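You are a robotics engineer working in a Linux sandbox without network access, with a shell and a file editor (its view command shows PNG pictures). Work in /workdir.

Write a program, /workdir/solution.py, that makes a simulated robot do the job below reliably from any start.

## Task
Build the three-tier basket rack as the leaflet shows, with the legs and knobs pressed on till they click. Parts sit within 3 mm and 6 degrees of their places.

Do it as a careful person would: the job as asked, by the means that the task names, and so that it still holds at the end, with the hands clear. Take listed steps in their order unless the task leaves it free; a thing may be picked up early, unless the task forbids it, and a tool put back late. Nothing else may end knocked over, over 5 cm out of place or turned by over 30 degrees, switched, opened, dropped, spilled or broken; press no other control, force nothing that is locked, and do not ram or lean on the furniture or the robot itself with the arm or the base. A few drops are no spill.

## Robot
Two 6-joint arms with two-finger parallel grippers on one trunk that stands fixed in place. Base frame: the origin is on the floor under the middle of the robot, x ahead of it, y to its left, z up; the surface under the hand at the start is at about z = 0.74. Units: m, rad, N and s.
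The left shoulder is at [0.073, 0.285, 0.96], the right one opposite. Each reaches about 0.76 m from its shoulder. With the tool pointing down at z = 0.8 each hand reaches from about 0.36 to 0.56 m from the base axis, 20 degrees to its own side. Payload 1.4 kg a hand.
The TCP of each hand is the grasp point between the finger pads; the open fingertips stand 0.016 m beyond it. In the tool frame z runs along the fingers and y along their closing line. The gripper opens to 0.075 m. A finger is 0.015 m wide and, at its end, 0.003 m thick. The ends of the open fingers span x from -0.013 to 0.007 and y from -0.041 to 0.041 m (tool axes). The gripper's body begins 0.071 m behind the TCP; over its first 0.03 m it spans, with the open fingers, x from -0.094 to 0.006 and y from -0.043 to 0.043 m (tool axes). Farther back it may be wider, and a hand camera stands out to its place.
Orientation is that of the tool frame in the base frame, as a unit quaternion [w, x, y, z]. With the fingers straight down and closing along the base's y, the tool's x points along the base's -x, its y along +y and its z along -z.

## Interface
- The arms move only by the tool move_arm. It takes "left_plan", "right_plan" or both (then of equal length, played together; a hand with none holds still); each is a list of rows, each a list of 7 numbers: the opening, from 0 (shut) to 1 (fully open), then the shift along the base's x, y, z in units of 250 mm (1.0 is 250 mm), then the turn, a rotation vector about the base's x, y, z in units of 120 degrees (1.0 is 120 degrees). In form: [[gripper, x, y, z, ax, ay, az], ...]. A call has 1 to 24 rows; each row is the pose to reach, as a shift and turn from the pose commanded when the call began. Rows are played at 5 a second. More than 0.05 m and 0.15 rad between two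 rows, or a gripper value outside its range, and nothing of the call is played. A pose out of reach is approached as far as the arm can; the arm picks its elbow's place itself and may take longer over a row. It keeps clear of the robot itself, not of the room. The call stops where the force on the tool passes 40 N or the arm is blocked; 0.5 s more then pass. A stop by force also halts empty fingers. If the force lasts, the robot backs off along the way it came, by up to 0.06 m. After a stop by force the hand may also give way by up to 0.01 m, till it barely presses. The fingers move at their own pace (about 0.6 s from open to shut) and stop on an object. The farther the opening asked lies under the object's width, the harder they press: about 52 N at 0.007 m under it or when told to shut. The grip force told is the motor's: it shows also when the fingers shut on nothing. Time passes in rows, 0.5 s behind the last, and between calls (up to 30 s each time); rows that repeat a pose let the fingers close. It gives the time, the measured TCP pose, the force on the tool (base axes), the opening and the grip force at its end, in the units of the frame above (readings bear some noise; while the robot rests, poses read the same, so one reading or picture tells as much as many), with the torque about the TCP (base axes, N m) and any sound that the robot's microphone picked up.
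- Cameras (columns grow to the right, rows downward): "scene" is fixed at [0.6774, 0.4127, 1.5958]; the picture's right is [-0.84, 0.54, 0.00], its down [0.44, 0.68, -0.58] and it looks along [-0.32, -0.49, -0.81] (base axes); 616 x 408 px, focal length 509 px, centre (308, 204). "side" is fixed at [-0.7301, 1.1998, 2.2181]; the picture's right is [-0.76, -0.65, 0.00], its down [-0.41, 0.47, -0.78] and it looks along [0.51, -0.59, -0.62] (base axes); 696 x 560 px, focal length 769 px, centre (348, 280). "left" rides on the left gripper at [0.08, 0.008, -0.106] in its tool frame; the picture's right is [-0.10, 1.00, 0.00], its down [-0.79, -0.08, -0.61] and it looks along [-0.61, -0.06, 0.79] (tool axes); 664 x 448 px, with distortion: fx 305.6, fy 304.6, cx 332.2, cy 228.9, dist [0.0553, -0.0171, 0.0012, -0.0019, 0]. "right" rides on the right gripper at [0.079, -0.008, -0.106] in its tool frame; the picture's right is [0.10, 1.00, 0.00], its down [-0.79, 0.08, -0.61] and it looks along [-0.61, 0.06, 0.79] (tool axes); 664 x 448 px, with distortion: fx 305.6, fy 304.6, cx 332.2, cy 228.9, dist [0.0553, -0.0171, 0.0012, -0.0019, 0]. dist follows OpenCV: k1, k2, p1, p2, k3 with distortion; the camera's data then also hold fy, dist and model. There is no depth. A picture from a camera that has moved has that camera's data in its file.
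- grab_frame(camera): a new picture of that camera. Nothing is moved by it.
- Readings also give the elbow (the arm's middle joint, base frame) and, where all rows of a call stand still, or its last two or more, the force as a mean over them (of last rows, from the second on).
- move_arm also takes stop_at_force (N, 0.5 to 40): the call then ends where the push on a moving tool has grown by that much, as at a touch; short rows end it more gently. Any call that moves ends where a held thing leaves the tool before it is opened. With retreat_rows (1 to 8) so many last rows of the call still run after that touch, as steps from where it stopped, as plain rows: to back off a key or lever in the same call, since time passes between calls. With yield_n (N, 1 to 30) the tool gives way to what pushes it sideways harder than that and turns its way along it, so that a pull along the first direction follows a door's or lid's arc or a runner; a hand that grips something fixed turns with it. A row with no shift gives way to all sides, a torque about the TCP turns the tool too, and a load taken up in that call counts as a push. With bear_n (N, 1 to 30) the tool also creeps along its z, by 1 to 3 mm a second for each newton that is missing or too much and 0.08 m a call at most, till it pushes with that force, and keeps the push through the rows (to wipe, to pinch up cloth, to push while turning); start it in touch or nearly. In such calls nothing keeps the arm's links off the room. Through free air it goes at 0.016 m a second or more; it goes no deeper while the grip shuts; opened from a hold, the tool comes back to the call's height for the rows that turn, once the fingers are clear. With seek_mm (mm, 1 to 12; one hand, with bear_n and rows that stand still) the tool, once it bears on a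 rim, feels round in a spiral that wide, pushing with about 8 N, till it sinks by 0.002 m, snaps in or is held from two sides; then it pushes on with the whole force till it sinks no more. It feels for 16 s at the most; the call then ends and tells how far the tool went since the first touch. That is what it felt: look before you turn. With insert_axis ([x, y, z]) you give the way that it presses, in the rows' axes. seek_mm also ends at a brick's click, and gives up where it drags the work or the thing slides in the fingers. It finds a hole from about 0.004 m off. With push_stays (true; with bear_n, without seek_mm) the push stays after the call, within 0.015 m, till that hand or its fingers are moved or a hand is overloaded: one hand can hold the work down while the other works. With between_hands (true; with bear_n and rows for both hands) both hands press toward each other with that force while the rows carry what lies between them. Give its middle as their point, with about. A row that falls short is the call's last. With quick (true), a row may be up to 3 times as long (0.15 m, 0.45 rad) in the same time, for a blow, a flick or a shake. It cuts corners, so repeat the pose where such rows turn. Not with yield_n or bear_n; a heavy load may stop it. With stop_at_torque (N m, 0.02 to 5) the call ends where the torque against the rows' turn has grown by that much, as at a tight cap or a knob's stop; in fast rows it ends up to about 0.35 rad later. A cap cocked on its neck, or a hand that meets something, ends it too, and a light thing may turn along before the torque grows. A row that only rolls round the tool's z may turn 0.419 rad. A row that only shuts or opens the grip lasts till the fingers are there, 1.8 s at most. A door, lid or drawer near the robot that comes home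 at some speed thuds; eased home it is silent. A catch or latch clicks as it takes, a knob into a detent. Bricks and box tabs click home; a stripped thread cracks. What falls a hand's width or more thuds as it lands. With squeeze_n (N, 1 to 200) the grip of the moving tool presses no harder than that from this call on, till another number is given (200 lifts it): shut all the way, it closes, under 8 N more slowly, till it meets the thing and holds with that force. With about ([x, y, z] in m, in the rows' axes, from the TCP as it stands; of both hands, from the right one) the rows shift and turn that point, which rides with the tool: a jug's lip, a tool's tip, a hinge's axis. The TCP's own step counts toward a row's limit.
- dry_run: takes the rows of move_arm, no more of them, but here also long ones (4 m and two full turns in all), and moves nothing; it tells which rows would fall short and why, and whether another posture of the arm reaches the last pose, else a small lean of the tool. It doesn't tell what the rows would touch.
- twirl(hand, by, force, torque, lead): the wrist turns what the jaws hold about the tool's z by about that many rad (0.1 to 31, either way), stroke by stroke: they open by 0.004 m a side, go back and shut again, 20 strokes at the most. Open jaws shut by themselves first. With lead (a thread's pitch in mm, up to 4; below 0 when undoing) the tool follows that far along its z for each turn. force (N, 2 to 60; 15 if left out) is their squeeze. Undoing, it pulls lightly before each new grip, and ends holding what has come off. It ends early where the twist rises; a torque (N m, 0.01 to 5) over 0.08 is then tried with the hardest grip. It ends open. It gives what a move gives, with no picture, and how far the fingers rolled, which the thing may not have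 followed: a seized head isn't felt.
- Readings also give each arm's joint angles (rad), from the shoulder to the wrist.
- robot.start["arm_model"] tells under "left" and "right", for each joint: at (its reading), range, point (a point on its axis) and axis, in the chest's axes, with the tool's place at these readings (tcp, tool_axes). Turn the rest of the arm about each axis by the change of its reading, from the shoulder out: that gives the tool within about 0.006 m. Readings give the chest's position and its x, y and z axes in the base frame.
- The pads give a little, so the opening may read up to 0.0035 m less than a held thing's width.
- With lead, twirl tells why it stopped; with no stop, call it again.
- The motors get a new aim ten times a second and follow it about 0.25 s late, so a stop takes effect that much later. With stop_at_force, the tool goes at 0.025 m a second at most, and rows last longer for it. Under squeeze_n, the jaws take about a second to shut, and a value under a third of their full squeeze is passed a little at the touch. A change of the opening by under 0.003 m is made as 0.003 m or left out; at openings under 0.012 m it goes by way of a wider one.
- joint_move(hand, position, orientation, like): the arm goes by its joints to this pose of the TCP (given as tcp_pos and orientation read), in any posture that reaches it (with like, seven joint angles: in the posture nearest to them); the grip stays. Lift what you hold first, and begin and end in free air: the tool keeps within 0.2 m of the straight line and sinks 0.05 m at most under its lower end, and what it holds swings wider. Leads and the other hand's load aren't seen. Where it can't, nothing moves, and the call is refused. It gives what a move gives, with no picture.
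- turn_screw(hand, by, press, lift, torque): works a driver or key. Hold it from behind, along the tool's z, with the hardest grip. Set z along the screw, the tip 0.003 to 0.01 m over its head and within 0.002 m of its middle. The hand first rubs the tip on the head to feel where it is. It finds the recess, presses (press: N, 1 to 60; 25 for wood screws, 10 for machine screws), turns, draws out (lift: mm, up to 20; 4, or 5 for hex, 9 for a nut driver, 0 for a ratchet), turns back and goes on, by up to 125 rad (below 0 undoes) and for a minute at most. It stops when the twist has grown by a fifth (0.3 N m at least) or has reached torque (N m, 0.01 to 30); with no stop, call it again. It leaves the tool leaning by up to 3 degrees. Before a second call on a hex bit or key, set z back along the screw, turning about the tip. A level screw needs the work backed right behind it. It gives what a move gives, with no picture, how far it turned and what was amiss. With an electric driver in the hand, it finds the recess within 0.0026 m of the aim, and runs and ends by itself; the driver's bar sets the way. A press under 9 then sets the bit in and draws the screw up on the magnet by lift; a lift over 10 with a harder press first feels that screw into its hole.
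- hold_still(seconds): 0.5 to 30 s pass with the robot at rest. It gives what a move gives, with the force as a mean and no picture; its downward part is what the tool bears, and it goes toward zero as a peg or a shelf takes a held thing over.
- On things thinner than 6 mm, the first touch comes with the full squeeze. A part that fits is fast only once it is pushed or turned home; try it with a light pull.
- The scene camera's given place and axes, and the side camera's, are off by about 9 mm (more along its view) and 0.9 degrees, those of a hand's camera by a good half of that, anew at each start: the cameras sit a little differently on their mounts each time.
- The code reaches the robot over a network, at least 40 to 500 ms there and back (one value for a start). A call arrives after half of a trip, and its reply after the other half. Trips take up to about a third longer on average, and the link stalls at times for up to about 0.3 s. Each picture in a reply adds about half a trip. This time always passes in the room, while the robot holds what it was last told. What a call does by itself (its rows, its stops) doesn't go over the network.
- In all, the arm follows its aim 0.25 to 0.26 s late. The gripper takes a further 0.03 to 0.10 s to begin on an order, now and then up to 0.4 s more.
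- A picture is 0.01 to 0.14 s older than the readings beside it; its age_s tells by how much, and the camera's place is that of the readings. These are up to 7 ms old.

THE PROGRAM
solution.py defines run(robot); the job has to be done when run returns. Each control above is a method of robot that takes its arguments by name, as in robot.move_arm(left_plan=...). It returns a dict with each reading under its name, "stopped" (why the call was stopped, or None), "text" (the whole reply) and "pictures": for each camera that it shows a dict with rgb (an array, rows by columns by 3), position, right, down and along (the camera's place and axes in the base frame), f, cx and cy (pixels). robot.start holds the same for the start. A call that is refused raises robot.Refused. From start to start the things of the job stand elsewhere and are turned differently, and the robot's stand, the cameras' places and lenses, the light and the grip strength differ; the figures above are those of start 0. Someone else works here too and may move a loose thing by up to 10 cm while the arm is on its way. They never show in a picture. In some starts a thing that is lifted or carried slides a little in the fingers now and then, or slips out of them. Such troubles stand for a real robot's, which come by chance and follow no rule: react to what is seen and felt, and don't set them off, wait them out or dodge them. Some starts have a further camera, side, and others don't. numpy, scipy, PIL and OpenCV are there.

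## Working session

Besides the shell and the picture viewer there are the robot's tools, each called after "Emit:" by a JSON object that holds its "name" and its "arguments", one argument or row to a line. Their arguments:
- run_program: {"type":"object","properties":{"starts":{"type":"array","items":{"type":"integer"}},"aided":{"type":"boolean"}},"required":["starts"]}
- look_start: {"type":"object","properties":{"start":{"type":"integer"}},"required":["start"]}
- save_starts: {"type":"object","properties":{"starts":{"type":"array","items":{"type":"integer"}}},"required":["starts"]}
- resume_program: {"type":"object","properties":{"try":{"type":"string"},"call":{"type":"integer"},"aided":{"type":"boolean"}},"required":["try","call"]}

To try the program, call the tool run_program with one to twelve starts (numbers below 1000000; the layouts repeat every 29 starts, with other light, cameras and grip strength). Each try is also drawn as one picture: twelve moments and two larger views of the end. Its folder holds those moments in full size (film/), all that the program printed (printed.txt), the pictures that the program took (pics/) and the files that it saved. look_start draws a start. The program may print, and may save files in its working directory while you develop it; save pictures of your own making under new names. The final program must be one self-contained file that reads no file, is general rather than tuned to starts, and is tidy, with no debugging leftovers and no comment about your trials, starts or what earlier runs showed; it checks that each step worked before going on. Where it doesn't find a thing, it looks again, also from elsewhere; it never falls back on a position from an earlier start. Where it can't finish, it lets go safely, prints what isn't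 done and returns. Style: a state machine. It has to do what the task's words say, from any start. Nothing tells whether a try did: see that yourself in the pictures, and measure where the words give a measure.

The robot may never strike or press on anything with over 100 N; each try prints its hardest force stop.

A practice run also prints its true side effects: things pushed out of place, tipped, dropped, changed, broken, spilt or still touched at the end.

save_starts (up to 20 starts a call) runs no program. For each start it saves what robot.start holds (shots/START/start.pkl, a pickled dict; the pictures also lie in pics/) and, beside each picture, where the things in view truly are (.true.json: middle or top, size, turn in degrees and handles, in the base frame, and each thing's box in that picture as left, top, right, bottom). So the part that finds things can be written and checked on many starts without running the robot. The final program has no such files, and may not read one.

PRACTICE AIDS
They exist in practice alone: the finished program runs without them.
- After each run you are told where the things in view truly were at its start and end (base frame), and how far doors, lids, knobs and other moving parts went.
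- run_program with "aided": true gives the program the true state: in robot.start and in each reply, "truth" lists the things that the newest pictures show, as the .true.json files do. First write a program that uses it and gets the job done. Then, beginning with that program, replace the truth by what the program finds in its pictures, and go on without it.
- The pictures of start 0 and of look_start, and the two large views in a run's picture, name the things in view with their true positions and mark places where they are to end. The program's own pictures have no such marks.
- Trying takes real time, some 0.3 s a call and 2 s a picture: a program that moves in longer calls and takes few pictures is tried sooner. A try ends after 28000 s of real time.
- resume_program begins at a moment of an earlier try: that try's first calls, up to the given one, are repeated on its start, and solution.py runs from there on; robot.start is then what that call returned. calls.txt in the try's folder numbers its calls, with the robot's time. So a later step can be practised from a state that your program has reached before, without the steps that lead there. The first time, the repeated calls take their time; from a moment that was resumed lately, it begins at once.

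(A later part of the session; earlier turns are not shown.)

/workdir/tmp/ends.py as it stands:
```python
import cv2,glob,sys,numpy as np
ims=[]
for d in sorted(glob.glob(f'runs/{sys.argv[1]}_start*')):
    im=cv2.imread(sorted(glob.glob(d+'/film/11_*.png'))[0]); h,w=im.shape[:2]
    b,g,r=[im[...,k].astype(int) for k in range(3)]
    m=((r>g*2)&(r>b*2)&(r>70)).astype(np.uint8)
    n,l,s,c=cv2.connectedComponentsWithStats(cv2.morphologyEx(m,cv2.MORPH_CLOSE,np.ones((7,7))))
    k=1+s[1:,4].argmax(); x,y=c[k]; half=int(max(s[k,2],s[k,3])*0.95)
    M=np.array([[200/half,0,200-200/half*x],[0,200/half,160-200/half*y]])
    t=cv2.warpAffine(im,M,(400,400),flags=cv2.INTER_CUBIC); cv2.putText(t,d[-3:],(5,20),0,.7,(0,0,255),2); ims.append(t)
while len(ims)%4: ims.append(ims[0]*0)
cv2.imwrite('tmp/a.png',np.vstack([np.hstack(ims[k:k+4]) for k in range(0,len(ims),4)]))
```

Emit:
{"name": "run_program", "arguments": {
  "starts": [193,194,195,196,197,198,199,200,201,202,203,204]
}}

```text
start 193: the program ran to its end; ended at 1479 s after 613 calls; force stops 0; side effects: none; picture: runs/035_start193/film.png
truly, at the start (base frame, m): rack basket middle [0.423, 0.06, 0.767], turned 92.0 degrees; basket divider middle [0.358, -0.289, 0.771], turned -95.0 degrees; rack basket middle [0.601, 0.344, 0.767], turned 2.0 degrees; basket divider middle [0.394, -0.292, 0.771], turned -95.0 degrees; rack basket middle [0.598, -0.237, 0.767], turned 99.0 degrees; basket divider middle [0.43, -0.295, 0.771], turned -95.0 degrees; cutlery cup middle [0.276, -0.101, 0.762], turned -136.0 degrees; cutlery cup middle [0.583, -0.049, 0.762], turned -158.0 degrees; rack leg middle [0.438, 0.192, 0.75], turned 34.0 degrees; rack leg middle [0.583, 0.174, 0.75], turned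 70.0 degrees; rack leg middle [0.366, 0.425, 0.75], turned -4.0 degrees; rack leg middle [0.349, -0.088, 0.75], turned 143.0 degrees; rack leg middle [0.388, 0.362, 0.75], turned 1.0 degrees; rack leg middle [0.487, 0.207, 0.75], turned 170.0 degrees; rack leg middle [0.603, 0.012, 0.75], turned 6.0 degrees; rack leg middle [0.545, 0.076, 0.75], turned -112.0 degrees
truly, at the end (base frame, m): rack basket middle [0.437, 0.031, 0.767], turned 89.0 degrees; basket divider middle [0.436, 0.032, 0.769], turned 179.0 degrees; rack basket middle [0.436, 0.031, 0.869], turned -91.0 degrees; basket divider middle [0.437, 0.032, 0.973], turned 178.0 degrees; rack basket middle [0.436, 0.032, 0.971], turned 88.0 degrees; basket divider middle [0.436, 0.031, 0.871], turned 178.0 degrees; cutlery cup middle [0.434, -0.078, 0.966], turned -2.0 degrees; cutlery cup middle [0.439, 0.141, 0.966], turned 178.0 degrees; rack leg middle [0.379, 0.123, 0.92], turned 89.0 degrees; rack leg middle [0.374, -0.057, 0.818], turned 139.0 degrees; rack leg middle [0.499, 0.12, 0.92], turned 157.0 degrees; rack leg middle [0.499, 0.12, 0.818], turned -20.0 degrees; rack leg middle [0.494, -0.06, 0.92], turned 115.0 degrees; rack leg middle [0.374, -0.057, 0.92], turned -50.0 degrees; rack leg middle [0.379, 0.123, 0.818], turned 141.0 degrees; rack leg middle [0.494, -0.06, 0.818], turned -1.0 degrees
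there is no room to grip the leg that way
there is no room to grip the leg that way
there is no room to grip the leg that way
there is no room to grip the leg that way
The rack is built.

start 194: the program ran to its end; ended at 1870 s after 815 calls; force stops 0; side effects: none; picture: runs/035_start194/film.png
truly, at the start (base frame, m): rack basket middle [0.51, 0.0, 0.767], turned -90.0 degrees; basket divider middle [0.391, -0.25, 0.771], turned -113.0 degrees; rack basket middle [0.601, 0.239, 0.767], turned -74.0 degrees; basket divider middle [0.424, -0.264, 0.771], turned -113.0 degrees; rack basket middle [0.634, -0.287, 0.767], turned 92.0 degrees; basket divider middle [0.457, -0.278, 0.771], turned -113.0 degrees; cutlery cup middle [0.367, -0.001, 0.762], turned 15.0 degrees; cutlery cup middle [0.393, 0.153, 0.762], turned 32.0 degrees; rack leg middle [0.328, 0.304, 0.75], turned 164.0 degrees; rack leg middle [0.382, 0.495, 0.75], turned -125.0 degrees; rack leg middle [0.477, 0.437, 0.75], turned -61.0 degrees; rack leg middle [0.355, 0.241, 0.75], turned -19.0 degrees; rack leg middle [0.463, 0.175, 0.75], turned 82.0 degrees; rack leg middle [0.683, 0.06, 0.75], turned 57.0 degrees; rack leg middle [0.652, -0.022, 0.75], turned -130.0 degrees; rack leg middle [0.373, 0.379, 0.75], turned -47.0 degrees
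truly, at the end (base frame, m): rack basket middle [0.431, -0.004, 0.767], turned -89.0 degrees; basket divider middle [0.432, -0.004, 0.769], turned -179.0 degrees; rack basket middle [0.431, -0.004, 0.869], turned -89.0 degrees; basket divider middle [0.431, -0.005, 0.871], turned -179.0 degrees; rack basket middle [0.431, -0.004, 0.971], turned 91.0 degrees; basket divider middle [0.431, -0.004, 0.973], turned -179.0 degrees; cutlery cup middle [0.428, 0.105, 0.966], turned -179.0 degrees; cutlery cup middle [0.433, -0.114, 0.966], turned 1.0 degrees; rack leg middle [0.37, 0.085, 0.818], turned -40.0 degrees; rack leg middle [0.373, -0.095, 0.818], turned -54.0 degrees; rack leg middle [0.493, -0.093, 0.92], turned 132.0 degrees; rack leg middle [0.369, 0.084, 0.92], turned 142.0 degrees; rack leg middle [0.493, -0.093, 0.818], turned -170.0 degrees; rack leg middle [0.49, 0.087, 0.818], turned -19.0 degrees; rack leg middle [0.373, -0.096, 0.92], turned 163.0 degrees; rack leg middle [0.489, 0.087, 0.92], turned 3.0 degrees
there is no room to grip the leg that way
the leg can't be made out where it was
the leg can't be made out where it was
the leg can't be made out where it was
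the leg can't be made out where it was
the leg can't be made out where it was
there is no room to grip the leg that way
there is no room to rake the leg nearer
there is no room to grip the leg that way
there is no room to grip the leg that way
there is no room to rake the leg nearer
the leg can't be made out where it was
there is no room to grip the knob that way
there is no room to grip the cup that way
The rack is built.

start 195: the program ran to its end; ended at 1351 s after 572 calls; force stops 0; side effects: none; picture: runs/035_start195/film.png
truly, at the start (base frame, m): rack basket middle [0.607, -0.016, 0.767], turned 11.0 degrees; basket divider middle [0.364, -0.41, 0.771], turned -90.0 degrees; rack basket middle [0.638, 0.261, 0.767], turned 64.0 degrees; basket divider middle [0.4, -0.41, 0.771], turned -90.0 degrees; rack basket middle [0.621, -0.387, 0.767], turned 21.0 degrees; basket divider middle [0.436, -0.41, 0.771], turned -90.0 degrees; cutlery cup middle [0.389, 0.25, 0.762], turned -74.0 degrees; cutlery cup middle [0.397, -0.064, 0.762], turned 1.0 degrees; rack leg middle [0.439, 0.387, 0.75], turned 94.0 degrees; rack leg middle [0.478, 0.217, 0.75], turned 34.0 degrees; rack leg middle [0.399, 0.173, 0.75], turned -19.0 degrees; rack leg middle [0.577, 0.112, 0.75], turned -178.0 degrees; rack leg middle [0.389, 0.114, 0.75], turned 159.0 degrees; rack leg middle [0.34, 0.371, 0.75], turned 33.0 degrees; rack leg middle [0.373, 0.033, 0.75], turned -58.0 degrees; rack leg middle [0.491, 0.297, 0.75], turned -36.0 degrees
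truly, at the end (base frame, m): rack basket middle [0.476, -0.047, 0.767], turned -88.0 degrees; basket divider middle [0.477, -0.047, 0.769], turned 2.0 degrees; rack basket middle [0.476, -0.047, 0.869], turned -88.0 degrees; basket divider middle [0.476, -0.047, 0.871], turned 2.0 degrees; rack basket middle [0.476, -0.047, 0.971], turned 92.0 degrees; basket divider middle [0.476, -0.047, 0.973], turned 2.0 degrees; cutlery cup middle [0.472, 0.062, 0.966], turned -178.0 degrees; cutlery cup middle [0.481, -0.156, 0.966], turned 2.0 degrees; rack leg middle [0.42, -0.139, 0.818], turned 131.0 degrees; rack leg middle [0.413, 0.04, 0.92], turned 72.0 degrees; rack leg middle [0.54, -0.135, 0.92], turned 21.0 degrees; rack leg middle [0.539, -0.135, 0.818], turned 23.0 degrees; rack leg middle [0.414, 0.041, 0.818], turned -140.0 degrees; rack leg middle [0.533, 0.045, 0.818], turned 151.0 degrees; rack leg middle [0.533, 0.045, 0.92], turned -152.0 degrees; rack leg middle [0.42, -0.14, 0.92], turned 24.0 degrees
the leg has slid in the fingers
The rack is built.

start 196: the program ran to its end; ended at 1130 s after 550 calls; force stops 0; side effects: none; picture: runs/035_start196/film.png
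truly, at the start (base frame, m): rack basket middle [0.588, -0.005, 0.767], turned -84.0 degrees; basket divider middle [0.373, -0.31, 0.771], turned -91.0 degrees; rack basket middle [0.587, 0.245, 0.767], turned 161.0 degrees; basket divider middle [0.409, -0.31, 0.771], turned -91.0 degrees; rack basket middle [0.618, -0.384, 0.767], turned 140.0 degrees; basket divider middle [0.445, -0.311, 0.771], turned -91.0 degrees; cutlery cup middle [0.385, 0.052, 0.762], turned -86.0 degrees; cutlery cup middle [0.454, -0.118, 0.762], turned 33.0 degrees; rack leg middle [0.4, 0.294, 0.75], turned -4.0 degrees; rack leg middle [0.364, 0.157, 0.75], turned 178.0 degrees; rack leg middle [0.508, 0.423, 0.75], turned 51.0 degrees; rack leg middle [0.409, 0.222, 0.75], turned -72.0 degrees; rack leg middle [0.427, 0.513, 0.75], turned 70.0 degrees; rack leg middle [0.325, 0.29, 0.75], turned 39.0 degrees; rack leg middle [0.351, 0.442, 0.75], turned 150.0 degrees; rack leg middle [0.386, 0.363, 0.75], turned 1.0 degrees
truly, at the end (base frame, m): rack basket middle [0.423, -0.006, 0.767], turned -90.0 degrees; basket divider middle [0.423, -0.007, 0.769], turned 0.0 degrees; rack basket middle [0.423, -0.007, 0.869], turned 90.0 degrees; basket divider middle [0.424, -0.007, 0.973], turned 0.0 degrees; rack basket middle [0.423, -0.007, 0.971], turned -90.0 degrees; basket divider middle [0.423, -0.007, 0.871], turned 0.0 degrees; cutlery cup middle [0.422, 0.102, 0.966], turned -180.0 degrees; cutlery cup middle [0.424, -0.116, 0.966], turned 0.0 degrees; rack leg middle [0.482, 0.084, 0.92], turned 149.0 degrees; rack leg middle [0.483, -0.096, 0.92], turned 81.0 degrees; rack leg middle [0.362, 0.083, 0.92], turned -71.0 degrees; rack leg middle [0.483, 0.084, 0.818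], turned 132.0 degrees; rack leg middle [0.363, -0.097, 0.92], turned -59.0 degrees; rack leg middle [0.363, -0.096, 0.818], turned 125.0 degrees; rack leg middle [0.483, -0.096, 0.818], turned 128.0 degrees; rack leg middle [0.363, 0.084, 0.818], turned 110.0 degrees
the leg can't be made out where it was
The rack is built.

start 197: the program ran to its end; ended at 1146 s after 465 calls; force stops 0; side effects: rk leg0 on the floor; picture: runs/035_start197/film.png
truly, at the start (base frame, m): rack basket middle [0.559, -0.059, 0.767], turned 178.0 degrees; basket divider middle [0.414, -0.41, 0.771], turned -90.0 degrees; rack basket middle [0.576, 0.244, 0.767], turned 174.0 degrees; basket divider middle [0.45, -0.41, 0.771], turned -90.0 degrees; rack basket middle [0.617, -0.369, 0.767], turned 107.0 degrees; basket divider middle [0.486, -0.41, 0.771], turned -90.0 degrees; cutlery cup middle [0.413, 0.167, 0.762], turned 150.0 degrees; cutlery cup middle [0.392, -0.015, 0.762], turned 106.0 degrees; rack leg middle [0.348, 0.109, 0.75], turned 91.0 degrees; rack leg middle [0.719, 0.084, 0.75], turned 165.0 degrees; rack leg middle [0.624, 0.073, 0.75], turned -127.0 degrees; rack leg middle [0.42, 0.334, 0.75], turned 56.0 degrees; rack leg middle [0.539, 0.071, 0.75], turned 2.0 degrees; rack leg middle [0.742, -0.064, 0.75], turned -101.0 degrees; rack leg middle [0.562, -0.164, 0.75], turned -79.0 degrees; rack leg middle [0.438, 0.071, 0.75], turned -20.0 degrees
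truly, at the end (base frame, m): rack basket middle [0.444, -0.004, 0.767], turned -99.0 degrees; basket divider middle [0.444, -0.004, 0.769], turned -9.0 degrees; rack basket middle [0.599, 0.277, 0.767], turned -170.0 degrees; basket divider middle [0.45, -0.41, 0.771], turned -90.0 degrees; rack basket middle [0.635, -0.364, 0.767], turned 179.0 degrees; basket divider middle [0.486, -0.41, 0.771], turned -90.0 degrees; cutlery cup middle [0.413, 0.167, 0.762], turned 150.0 degrees; cutlery cup middle [0.642, -0.243, 0.762], turned -5.0 degrees; rack leg middle [0.289, 0.117, 0.01], turned -159.0 degrees; rack leg middle [0.746, -0.004, 0.75], turned -50.0 degrees; rack leg middle [0.438, 0.248, 0.75], turned -8.0 degrees; rack leg middle [0.371, -0.083, 0.818], turned 132.0 degrees; rack leg middle [0.489, -0.102, 0.818], turned 91.0 degrees; rack leg middle [0.472, -0.525, 0.75], turned 52.0 degrees; rack leg middle [0.517, 0.076, 0.818], turned -121.0 degrees; rack leg middle [0.357, 0.071, 0.75], turned 155.0 degrees
there is no room to rake the knob nearer
there is no room to rake the leg nearer
there is no room to rake the leg nearer
the leg has slid in the fingers
there is no place for the leg in the hand
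there is no place for the leg in the hand
there is no place for the leg in the hand
there is no place for the leg in the hand
there is no place for the leg in the hand
there is no place for the leg in the hand
there is no place for the leg in the hand
there is no place for the leg in the hand
there is no place for the leg in the hand
there is no place for the leg in the hand
there is no place for the leg in the hand
there is no place for the leg in the hand
there is no place for the leg in the hand
there is no place for the leg in the hand
Not done: white leg, yellow basket, white divider, white leg, white leg, white leg, white leg, red basket, white divider, black knob, black knob, black knob, black knob, blue cup, blue cup

start 198: the program ran to its end; ended at 1707 s after 824 calls; force stops 0; side effects: none; picture: runs/035_start198/film.png
truly, at the start (base frame, m): rack basket middle [0.607, -0.115, 0.767], turned 162.0 degrees; basket divider middle [0.452, -0.298, 0.771], turned -91.0 degrees; rack basket middle [0.634, 0.23, 0.767], turned 79.0 degrees; basket divider middle [0.488, -0.299, 0.771], turned -91.0 degrees; rack basket middle [0.751, -0.336, 0.767], turned -14.0 degrees; basket divider middle [0.524, -0.299, 0.771], turned -91.0 degrees; cutlery cup middle [0.432, 0.264, 0.762], turned 65.0 degrees; cutlery cup middle [0.405, -0.155, 0.762], turned -170.0 degrees; rack leg middle [0.373, 0.161, 0.75], turned -46.0 degrees; rack leg middle [0.44, 0.106, 0.75], turned 176.0 degrees; rack leg middle [0.518, 0.05, 0.75], turned 1.0 degrees; rack leg middle [0.72, 0.426, 0.75], turned 128.0 degrees; rack leg middle [0.348, 0.286, 0.75], turned 144.0 degrees; rack leg middle [0.35, 0.076, 0.75], turned -120.0 degrees; rack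 leg middle [0.533, 0.413, 0.75], turned -120.0 degrees; rack leg middle [0.706, 0.074, 0.75], turned 149.0 degrees
truly, at the end (base frame, m): rack basket middle [0.452, -0.045, 0.767], turned 89.0 degrees; basket divider middle [0.452, -0.045, 0.769], turned -1.0 degrees; rack basket middle [0.452, -0.045, 0.869], turned 89.0 degrees; basket divider middle [0.452, -0.045, 0.871], turned 179.0 degrees; rack basket middle [0.452, -0.044, 0.971], turned 89.0 degrees; basket divider middle [0.453, -0.044, 0.973], turned 179.0 degrees; cutlery cup middle [0.451, -0.154, 0.966], turned -1.0 degrees; cutlery cup middle [0.456, 0.065, 0.966], turned 179.0 degrees; rack leg middle [0.39, -0.134, 0.92], turned 120.0 degrees; rack leg middle [0.511, -0.136, 0.818], turned -69.0 degrees; rack leg middle [0.391, -0.134, 0.818], turned 87.0 degrees; rack leg middle [0.394, 0.046, 0.92], turned -30.0 degrees; rack leg middle [0.393, 0.046, 0.818], turned 134.0 degrees; rack leg middle [0.513, 0.044, 0.818], turned 148.0 degrees; rack leg middle [0.513, 0.044, 0.92], turned -50.0 degrees; rack leg middle [0.51, -0.136, 0.92], turned 91.0 degrees
the leg in the fingers can't be made out
the knob doesn't click
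the knob doesn't click
the knob doesn't click
The rack is built.

start 199: the program ran to its end; ended at 1477 s after 690 calls; force stops 0; side effects: none; picture: runs/035_start199/film.png
truly, at the start (base frame, m): rack basket middle [0.571, -0.061, 0.767], turned -88.0 degrees; basket divider middle [0.342, -0.333, 0.771], turned -95.0 degrees; rack basket middle [0.575, 0.245, 0.767], turned -90.0 degrees; basket divider middle [0.377, -0.336, 0.771], turned -95.0 degrees; rack basket middle [0.61, -0.374, 0.767], turned -86.0 degrees; basket divider middle [0.413, -0.34, 0.771], turned -95.0 degrees; cutlery cup middle [0.384, 0.112, 0.762], turned -22.0 degrees; cutlery cup middle [0.438, -0.038, 0.762], turned 175.0 degrees; rack leg middle [0.473, 0.142, 0.75], turned -50.0 degrees; rack leg middle [0.37, 0.196, 0.75], turned 110.0 degrees; rack leg middle [0.352, 0.341, 0.75], turned 147.0 degrees; rack leg middle [0.445, 0.255, 0.75], turned -97.0 degrees; rack leg middle [0.555, 0.398, 0.75], turned 170.0 degrees; rack leg middle [0.479, 0.079, 0.75], turned 49.0 degrees; rack leg middle [0.67, 0.089, 0.75], turned 9.0 degrees; rack leg middle [0.519, 0.1, 0.75], turned 71.0 degrees
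truly, at the end (base frame, m): rack basket middle [0.444, -0.077, 0.767], turned -89.0 degrees; basket divider middle [0.443, -0.078, 0.871], turned -179.0 degrees; rack basket middle [0.443, -0.077, 0.869], turned 91.0 degrees; basket divider middle [0.443, -0.077, 0.973], turned -179.0 degrees; rack basket middle [0.443, -0.078, 0.971], turned -89.0 degrees; basket divider middle [0.444, -0.077, 0.769], turned -179.0 degrees; cutlery cup middle [0.444, -0.187, 0.966], turned 1.0 degrees; cutlery cup middle [0.44, 0.032, 0.966], turned -179.0 degrees; rack leg middle [0.382, 0.012, 0.818], turned 53.0 degrees; rack leg middle [0.382, 0.011, 0.92], turned 110.0 degrees; rack leg middle [0.506, -0.166, 0.818], turned 113.0 degrees; rack leg middle [0.386, -0.168, 0.818], turned 129.0 degrees; rack leg middle [0.505, -0.166, 0.92], turned -68.0 degrees; rack leg middle [0.385, -0.169, 0.92], turned -141.0 degrees; rack leg middle [0.502, 0.014, 0.92], turned 141.0 degrees; rack leg middle [0.502, 0.014, 0.818], turned 116.0 degrees
there is no room to grip the leg that way
the leg has slid in the fingers
the leg has slid in the fingers
there is no room to grip the leg that way
there is no room to grip the leg that way
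The rack is built.

start 200: the program ran to its end; ended at 1350 s after 599 calls; force stops 0; side effects: none; picture: runs/035_start200/film.png
truly, at the start (base frame, m): rack basket middle [0.572, -0.112, 0.767], turned -168.0 degrees; basket divider middle [0.323, -0.413, 0.771], turned -62.0 degrees; rack basket middle [0.534, 0.239, 0.767], turned -141.0 degrees; basket divider middle [0.354, -0.396, 0.771], turned -62.0 degrees; rack basket middle [0.652, -0.425, 0.767], turned 34.0 degrees; basket divider middle [0.386, -0.379, 0.771], turned -62.0 degrees; cutlery cup middle [0.409, -0.058, 0.762], turned -92.0 degrees; cutlery cup middle [0.429, -0.249, 0.762], turned -164.0 degrees; rack leg middle [0.344, 0.24, 0.75], turned -120.0 degrees; rack leg middle [0.242, 0.357, 0.75], turned 124.0 degrees; rack leg middle [0.426, 0.049, 0.75], turned 30.0 degrees; rack leg middle [0.571, 0.043, 0.75], turned -178.0 degrees; rack leg middle [0.352, 0.383, 0.75], turned 17.0 degrees; rack leg middle [0.356, 0.158, 0.75], turned 179.0 degrees; rack leg middle [0.289, 0.011, 0.75], turned -173.0 degrees; rack leg middle [0.252, 0.263, 0.75], turned 130.0 degrees
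truly, at the end (base frame, m): rack basket middle [0.45, -0.074, 0.767], turned -89.0 degrees; basket divider middle [0.449, -0.074, 0.769], turned 1.0 degrees; rack basket middle [0.449, -0.073, 0.869], turned 91.0 degrees; basket divider middle [0.45, -0.073, 0.871], turned 1.0 degrees; rack basket middle [0.449, -0.074, 0.971], turned 91.0 degrees; basket divider middle [0.449, -0.074, 0.973], turned 1.0 degrees; cutlery cup middle [0.451, -0.183, 0.966], turned 1.0 degrees; cutlery cup middle [0.447, 0.035, 0.966], turned -179.0 degrees; rack leg middle [0.508, 0.018, 0.818], turned 149.0 degrees; rack leg middle [0.507, 0.018, 0.92], turned 124.0 degrees; rack leg middle [0.391, -0.165, 0.92], turned -10.0 degrees; rack leg middle [0.388, 0.015, 0.818], turned -139.0 degrees; rack leg middle [0.387, 0.015, 0.92], turned 132.0 degrees; rack leg middle [0.392, -0.165, 0.818], turned -121.0 degrees; rack leg middle [0.512, -0.162, 0.818], turned -71.0 degrees; rack leg middle [0.511, -0.162, 0.92], turned 113.0 degrees
The rack is built.

start 201: the program ran to its end; ended at 1266 s after 610 calls; force stops 0; side effects: none; picture: runs/035_start201/film.png
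truly, at the start (base frame, m): rack basket middle [0.638, -0.08, 0.767], turned -6.0 degrees; basket divider middle [0.408, -0.248, 0.771], turned -101.0 degrees; rack basket middle [0.699, 0.272, 0.767], turned 91.0 degrees; basket divider middle [0.444, -0.255, 0.771], turned -101.0 degrees; rack basket middle [0.634, -0.265, 0.767], turned -10.0 degrees; basket divider middle [0.479, -0.262, 0.771], turned -101.0 degrees; cutlery cup middle [0.579, 0.17, 0.762], turned -80.0 degrees; cutlery cup middle [0.466, -0.07, 0.762], turned -80.0 degrees; rack leg middle [0.497, 0.315, 0.75], turned -16.0 degrees; rack leg middle [0.416, 0.465, 0.75], turned -108.0 degrees; rack leg middle [0.494, 0.177, 0.75], turned -165.0 degrees; rack leg middle [0.346, 0.307, 0.75], turned -26.0 degrees; rack leg middle [0.414, 0.205, 0.75], turned 90.0 degrees; rack leg middle [0.68, 0.109, 0.75], turned -23.0 degrees; rack leg middle [0.349, 0.203, 0.75], turned -104.0 degrees; rack leg middle [0.457, -0.003, 0.75], turned -168.0 degrees
truly, at the end (base frame, m): rack basket middle [0.429, 0.024, 0.767], turned -91.0 degrees; basket divider middle [0.429, 0.025, 0.769], turned 179.0 degrees; rack basket middle [0.429, 0.024, 0.869], turned 89.0 degrees; basket divider middle [0.43, 0.024, 0.871], turned 179.0 degrees; rack basket middle [0.429, 0.023, 0.971], turned 89.0 degrees; basket divider middle [0.43, 0.023, 0.973], turned 179.0 degrees; cutlery cup middle [0.431, 0.132, 0.966], turned 179.0 degrees; cutlery cup middle [0.428, -0.086, 0.966], turned -1.0 degrees; rack leg middle [0.49, 0.113, 0.92], turned -49.0 degrees; rack leg middle [0.37, 0.115, 0.818], turned 140.0 degrees; rack leg middle [0.488, -0.067, 0.92], turned -30.0 degrees; rack leg middle [0.488, -0.066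, 0.818], turned 117.0 degrees; rack leg middle [0.49, 0.114, 0.818], turned 150.0 degrees; rack leg middle [0.37, 0.115, 0.92], turned 155.0 degrees; rack leg middle [0.368, -0.065, 0.92], turned -20.0 degrees; rack leg middle [0.368, -0.065, 0.818], turned 139.0 degrees
there is no room to grip the leg that way
The rack is built.

start 202: the program ran to its end; ended at 1277 s after 592 calls; force stops 0; side effects: none; picture: runs/035_start202/film.png
truly, at the start (base frame, m): rack basket middle [0.51, -0.15, 0.767], turned -90.0 degrees; basket divider middle [0.39, -0.434, 0.771], turned -100.0 degrees; rack basket middle [0.615, 0.07, 0.767], turned -95.0 degrees; basket divider middle [0.426, -0.44, 0.771], turned -100.0 degrees; rack basket middle [0.66, -0.519, 0.767], turned 154.0 degrees; basket divider middle [0.461, -0.447, 0.771], turned -100.0 degrees; cutlery cup middle [0.383, -0.081, 0.762], turned -121.0 degrees; cutlery cup middle [0.649, -0.125, 0.762], turned 159.0 degrees; rack leg middle [0.43, 0.259, 0.75], turned 146.0 degrees; rack leg middle [0.348, 0.024, 0.75], turned -39.0 degrees; rack leg middle [0.324, 0.204, 0.75], turned -170.0 degrees; rack leg middle [0.481, -0.011, 0.75], turned -8.0 degrees; rack leg middle [0.446, 0.18, 0.75], turned -146.0 degrees; rack leg middle [0.604, 0.246, 0.75], turned -47.0 degrees; rack leg middle [0.429, 0.117, 0.75], turned -170.0 degrees; rack leg middle [0.367, -0.207, 0.75], turned 82.0 degrees
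truly, at the end (base frame, m): rack basket middle [0.425, -0.034, 0.767], turned -91.0 degrees; basket divider middle [0.425, -0.033, 0.769], turned -1.0 degrees; rack basket middle [0.426, -0.034, 0.869], turned -91.0 degrees; basket divider middle [0.425, -0.034, 0.871], turned -1.0 degrees; rack basket middle [0.425, -0.035, 0.971], turned -91.0 degrees; basket divider middle [0.426, -0.035, 0.973], turned -1.0 degrees; cutlery cup middle [0.423, -0.144, 0.966], turned -1.0 degrees; cutlery cup middle [0.429, 0.075, 0.966], turned 179.0 degrees; rack leg middle [0.364, -0.123, 0.818], turned -61.0 degrees; rack leg middle [0.487, 0.055, 0.818], turned 85.0 degrees; rack leg middle [0.487, 0.055, 0.92], turned 132.0 degrees; rack leg middle [0.484, -0.125, 0.818], turned -129.0 degrees; rack leg middle [0.484, -0.125, 0.92], turned -67.0 degrees; rack leg middle [0.364, -0.123, 0.92], turned -93.0 degrees; rack leg middle [0.367, 0.057, 0.818], turned -39.0 degrees; rack leg middle [0.367, 0.057, 0.92], turned -130.0 degrees
the leg can't be made out where it was
The rack is built.

start 203: the program ran to its end; ended at 1143 s after 554 calls; force stops 0; side effects: none; picture: runs/035_start203/film.png
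truly, at the start (base frame, m): rack basket middle [0.55, -0.167, 0.767], turned 7.0 degrees; basket divider middle [0.323, -0.541, 0.771], turned -81.0 degrees; rack basket middle [0.544, 0.158, 0.767], turned 138.0 degrees; basket divider middle [0.359, -0.535, 0.771], turned -81.0 degrees; rack basket middle [0.544, -0.395, 0.767], turned -102.0 degrees; basket divider middle [0.394, -0.529, 0.771], turned -81.0 degrees; cutlery cup middle [0.329, -0.378, 0.762], turned -55.0 degrees; cutlery cup middle [0.369, -0.158, 0.762], turned 148.0 degrees; rack leg middle [0.445, -0.022, 0.75], turned -89.0 degrees; rack leg middle [0.261, -0.298, 0.75], turned -14.0 degrees; rack leg middle [0.378, 0.271, 0.75], turned 55.0 degrees; rack leg middle [0.35, -0.067, 0.75], turned 8.0 degrees; rack leg middle [0.304, 0.129, 0.75], turned 77.0 degrees; rack leg middle [0.314, 0.219, 0.75], turned 88.0 degrees; rack leg middle [0.376, -0.005, 0.75], turned -12.0 degrees; rack leg middle [0.273, -0.105, 0.75], turned 82.0 degrees
truly, at the end (base frame, m): rack basket middle [0.414, -0.003, 0.767], turned 88.0 degrees; basket divider middle [0.414, -0.003, 0.769], turned -2.0 degrees; rack basket middle [0.413, -0.003, 0.869], turned 88.0 degrees; basket divider middle [0.413, -0.003, 0.871], turned -2.0 degrees; rack basket middle [0.413, -0.004, 0.971], turned -92.0 degrees; basket divider middle [0.413, -0.004, 0.973], turned -2.0 degrees; cutlery cup middle [0.408, -0.113, 0.966], turned -2.0 degrees; cutlery cup middle [0.417, 0.106, 0.966], turned 178.0 degrees; rack leg middle [0.477, 0.084, 0.92], turned 55.0 degrees; rack leg middle [0.357, 0.089, 0.92], turned 60.0 degrees; rack leg middle [0.35, -0.091, 0.92], turned 40.0 degrees; rack leg middle [0.477, 0.085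, 0.818], turned 170.0 degrees; rack leg middle [0.35, -0.091, 0.818], turned 129.0 degrees; rack leg middle [0.47, -0.095, 0.818], turned 139.0 degrees; rack leg middle [0.47, -0.096, 0.92], turned -118.0 degrees; rack leg middle [0.357, 0.089, 0.818], turned -130.0 degrees
The rack is built.

start 204: the program ran to its end; ended at 1167 s after 554 calls; force stops 0; side effects: none; picture: runs/035_start204/film.png
truly, at the start (base frame, m): rack basket middle [0.507, -0.19, 0.767], turned -91.0 degrees; basket divider middle [0.368, -0.484, 0.771], turned -101.0 degrees; rack basket middle [0.638, 0.072, 0.767], turned 96.0 degrees; basket divider middle [0.403, -0.491, 0.771], turned -101.0 degrees; rack basket middle [0.682, -0.557, 0.767], turned -145.0 degrees; basket divider middle [0.439, -0.498, 0.771], turned -101.0 degrees; cutlery cup middle [0.545, -0.378, 0.762], turned -41.0 degrees; cutlery cup middle [0.632, -0.229, 0.762], turned 122.0 degrees; rack leg middle [0.468, 0.213, 0.75], turned -174.0 degrees; rack leg middle [0.643, 0.234, 0.75], turned -107.0 degrees; rack leg middle [0.346, 0.088, 0.75], turned -129.0 degrees; rack leg middle [0.315, -0.049, 0.75], turned 97.0 degrees; rack leg middle [0.382, -0.106, 0.75], turned -166.0 degrees; rack leg middle [0.624, -0.088, 0.75], turned -116.0 degrees; rack leg middle [0.401, 0.017, 0.75], turned -13.0 degrees; rack leg middle [0.475, 0.111, 0.75], turned -29.0 degrees
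truly, at the end (base frame, m): rack basket middle [0.442, -0.06, 0.767], turned -89.0 degrees; basket divider middle [0.442, -0.06, 0.769], turned 1.0 degrees; rack basket middle [0.442, -0.061, 0.869], turned 91.0 degrees; basket divider middle [0.441, -0.061, 0.871], turned 1.0 degrees; rack basket middle [0.441, -0.061, 0.971], turned -90.0 degrees; basket divider middle [0.442, -0.061, 0.973], turned 1.0 degrees; cutlery cup middle [0.443, -0.17, 0.966], turned 0.0 degrees; cutlery cup middle [0.44, 0.048, 0.966], turned -180.0 degrees; rack leg middle [0.381, 0.029, 0.92], turned -23.0 degrees; rack leg middle [0.501, 0.03, 0.92], turned -62.0 degrees; rack leg middle [0.501, 0.03, 0.818], turned 146.0 degrees; rack leg middle [0.381, 0.029, 0.818], turned -124.0 degrees; rack leg middle [0.503, -0.15, 0.818], turned -140.0 degrees; rack leg middle [0.383, -0.151, 0.818], turned -111.0 degrees; rack leg middle [0.503, -0.15, 0.92], turned -147.0 degrees; rack leg middle [0.383, -0.151, 0.92], turned -68.0 degrees
there is no room to grip the leg that way
the leg can't be made out where it was
The rack is built.
```

```bash
cd /workdir && python3 tmp/ends.py 035 && cat runs/035_start197/printed.txt && wc -l runs/035_start197/calls.txt && ls runs/035_start197 && ls runs/035_start197/pics | wc -l
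```

```text
there is no room to rake the knob nearer
there is no room to rake the leg nearer
there is no room to rake the leg nearer
the leg has slid in the fingers
there is no place for the leg in the hand
there is no place for the leg in the hand
there is no place for the leg in the hand
there is no place for the leg in the hand
there is no place for the leg in the hand
there is no place for the leg in the hand
there is no place for the leg in the hand
there is no place for the leg in the hand
there is no place for the leg in the hand
there is no place for the leg in the hand
there is no place for the leg in the hand
there is no place for the leg in the hand
there is no place for the leg in the hand
there is no place for the leg in the hand
Not done: white leg, yellow basket, white divider, white leg, white leg, white leg, white leg, red basket, white divider, black knob, black knob, black knob, black knob, blue cup, blue cup
465 runs/035_start197/calls.txt
calls.txt
film
film.png
pics
printed.txt
solution.py
246
```

View /workdir/tmp/a.png

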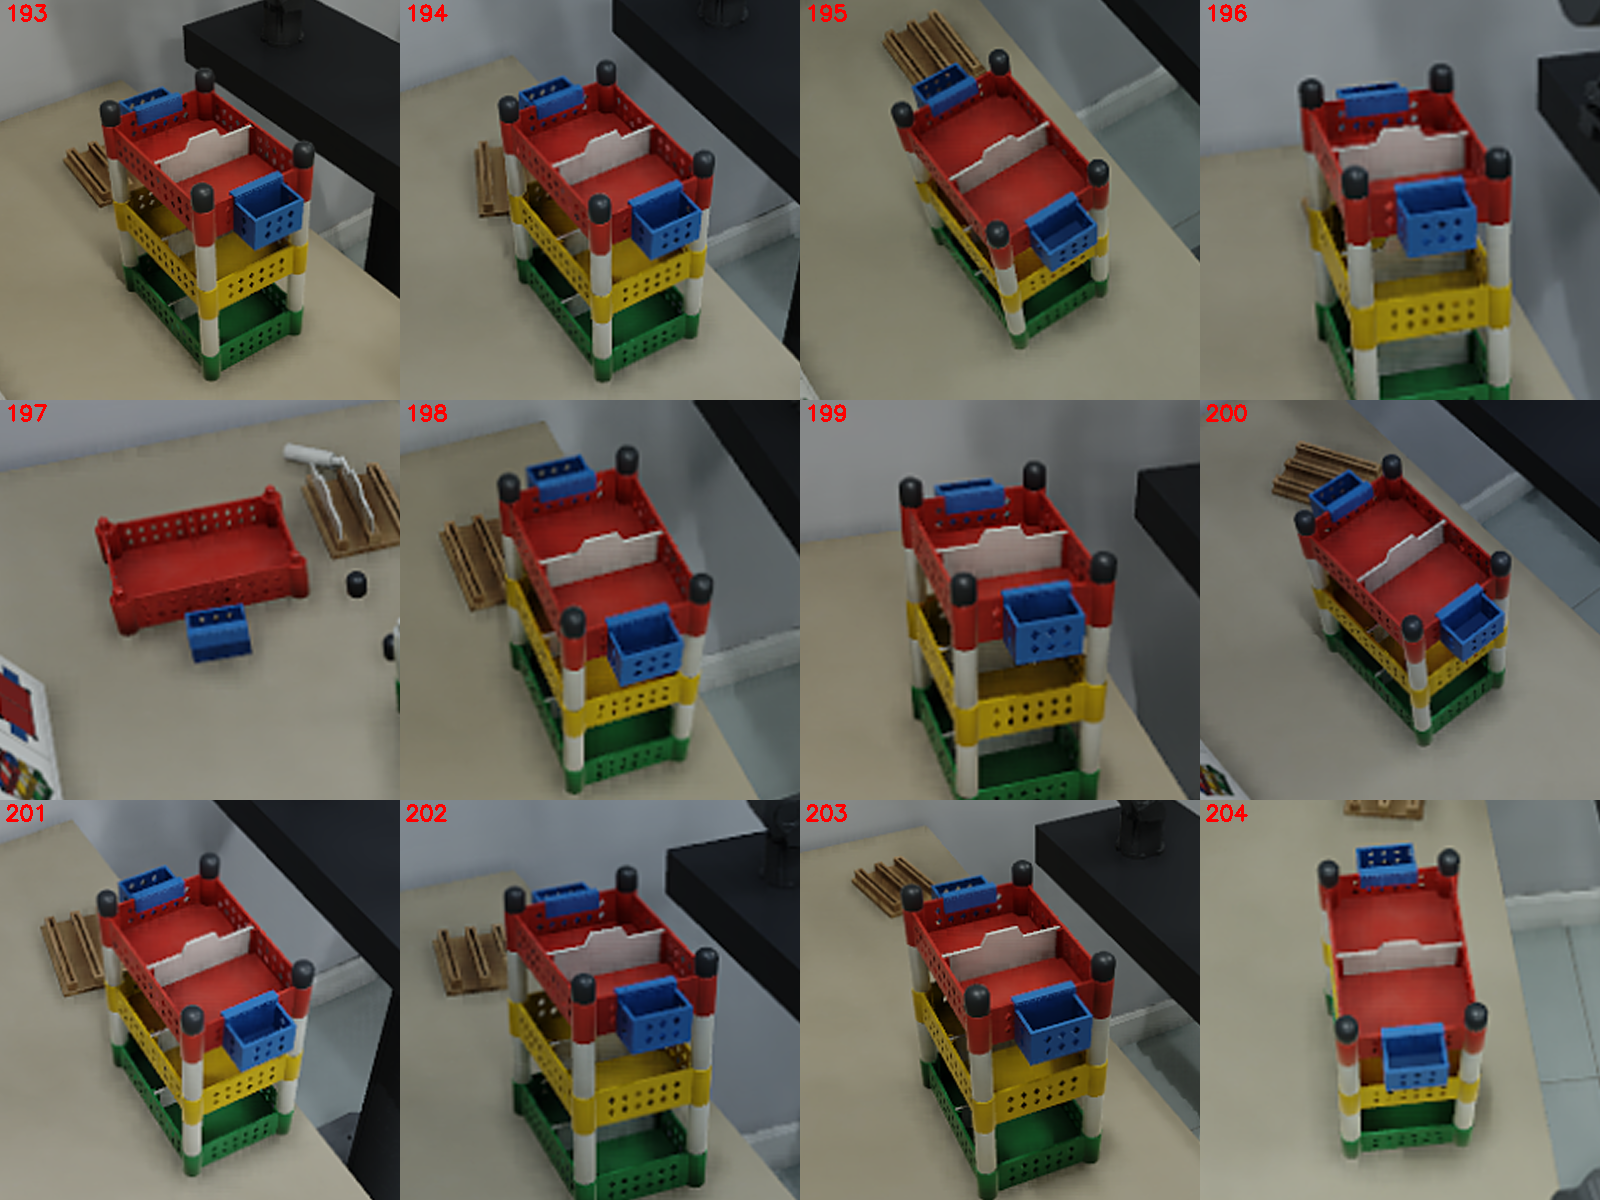

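View /workdir/runs/035_start197/film.png

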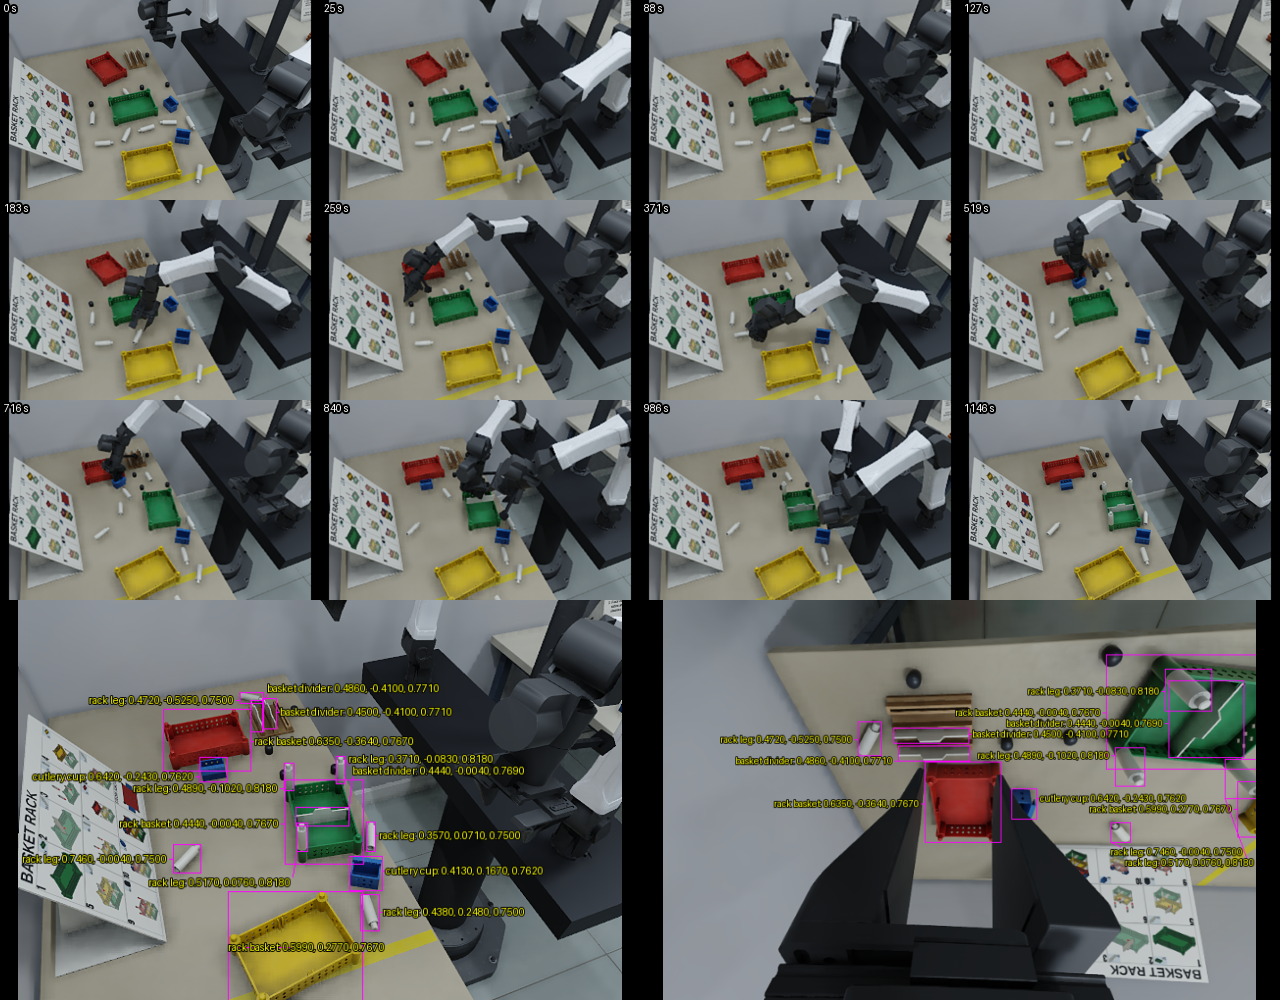

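```bash
cd /workdir && sed -n 395,465p runs/035_start197/calls.txt | cut -c1-230; ls runs/035_start197/pics | tail -40 | tr '\n' ' '
```

```text
395 966.5 s move_arm
396 967.9 s move_arm
397 972.6 s move_arm
398 975.7 s move_arm
399 975.9 s grab_frame
400 977.5 s move_arm
401 980.8 s move_arm
402 981.0 s grab_frame
403 984.2 s move_arm
404 985.5 s move_arm
405 986.8 s move_arm
406 988.7 s move_arm
407 992.8 s move_arm
408 997.3 s move_arm
409 997.5 s grab_frame
410 1001.0 s move_arm
411 1001.2 s grab_frame
412 1003.7 s move_arm
413 1006.4 s move_arm
414 1006.6 s grab_frame
415 1009.6 s move_arm
416 1010.9 s move_arm
417 1012.6 s move_arm
418 1013.9 s move_arm
419 1017.6 s move_arm
420 1017.7 s grab_frame
421 1021.1 s move_arm
422 1022.5 s move_arm
423 1026.2 s move_arm
424 1026.4 s grab_frame
425 1031.3 s move_arm
426 1032.6 s move_arm
427 1036.7 s move_arm
428 1036.9 s grab_frame
429 1040.6 s move_arm
430 1041.8 s move_arm
431 1043.1 s move_arm
432 1048.2 s move_arm
433 1052.1 s move_arm
434 1052.2 s grab_frame
435 1055.4 s move_arm
436 1055.5 s grab_frame
437 1058.5 s move_arm
438 1058.6 s grab_frame
439 1060.9 s move_arm
440 1063.6 s move_arm
441 1063.8 s grab_frame
442 1068.0 s move_arm
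443 1069.3 s move_arm
444 1071.2 s move_arm
445 1072.5 s move_arm
446 1078.0 s move_arm
447 1080.5 s move_arm
448 1080.7 s grab_frame
449 1084.2 s move_arm
450 1088.1 s move_arm
451 1088.3 s grab_frame
452 1093.9 s move_arm
453 1098.2 s move_arm
454 1098.3 s grab_frame
455 1101.7 s move_arm
456 1103.0 s move_arm
457 1104.2 s move_arm
458 1108.4 s move_arm
459 1113.7 s move_arm
460 1113.9 s grab_frame
461 1116.7 s move_arm
462 1116.9 s grab_frame
463 1140.2 s move_arm
464 1142.1 s move_arm
465 1146.0 s move_arm
438_left.json 438_left.png 441_right.json 441_right.png 444_right.json 444_right.png 450_right.json 450_right.png 453_left.json 453_left.png 461_left.json 461_left.png 463_left.json 463_left.png 466_left.json 466_left.png 472_left.json 472_left.png 476_right.json 476_right.png 480_left.json 480_left.png 487_left.json 487_left.png 489_left.json 489_left.png 491_left.json 491_left.png 494_left.json 494_left.png 501_left.json 501_left.png 504_right.json 504_right.png 508_right.json 508_right.png 514_right.json 514_right.png 516_right.json 516_right.png 
```

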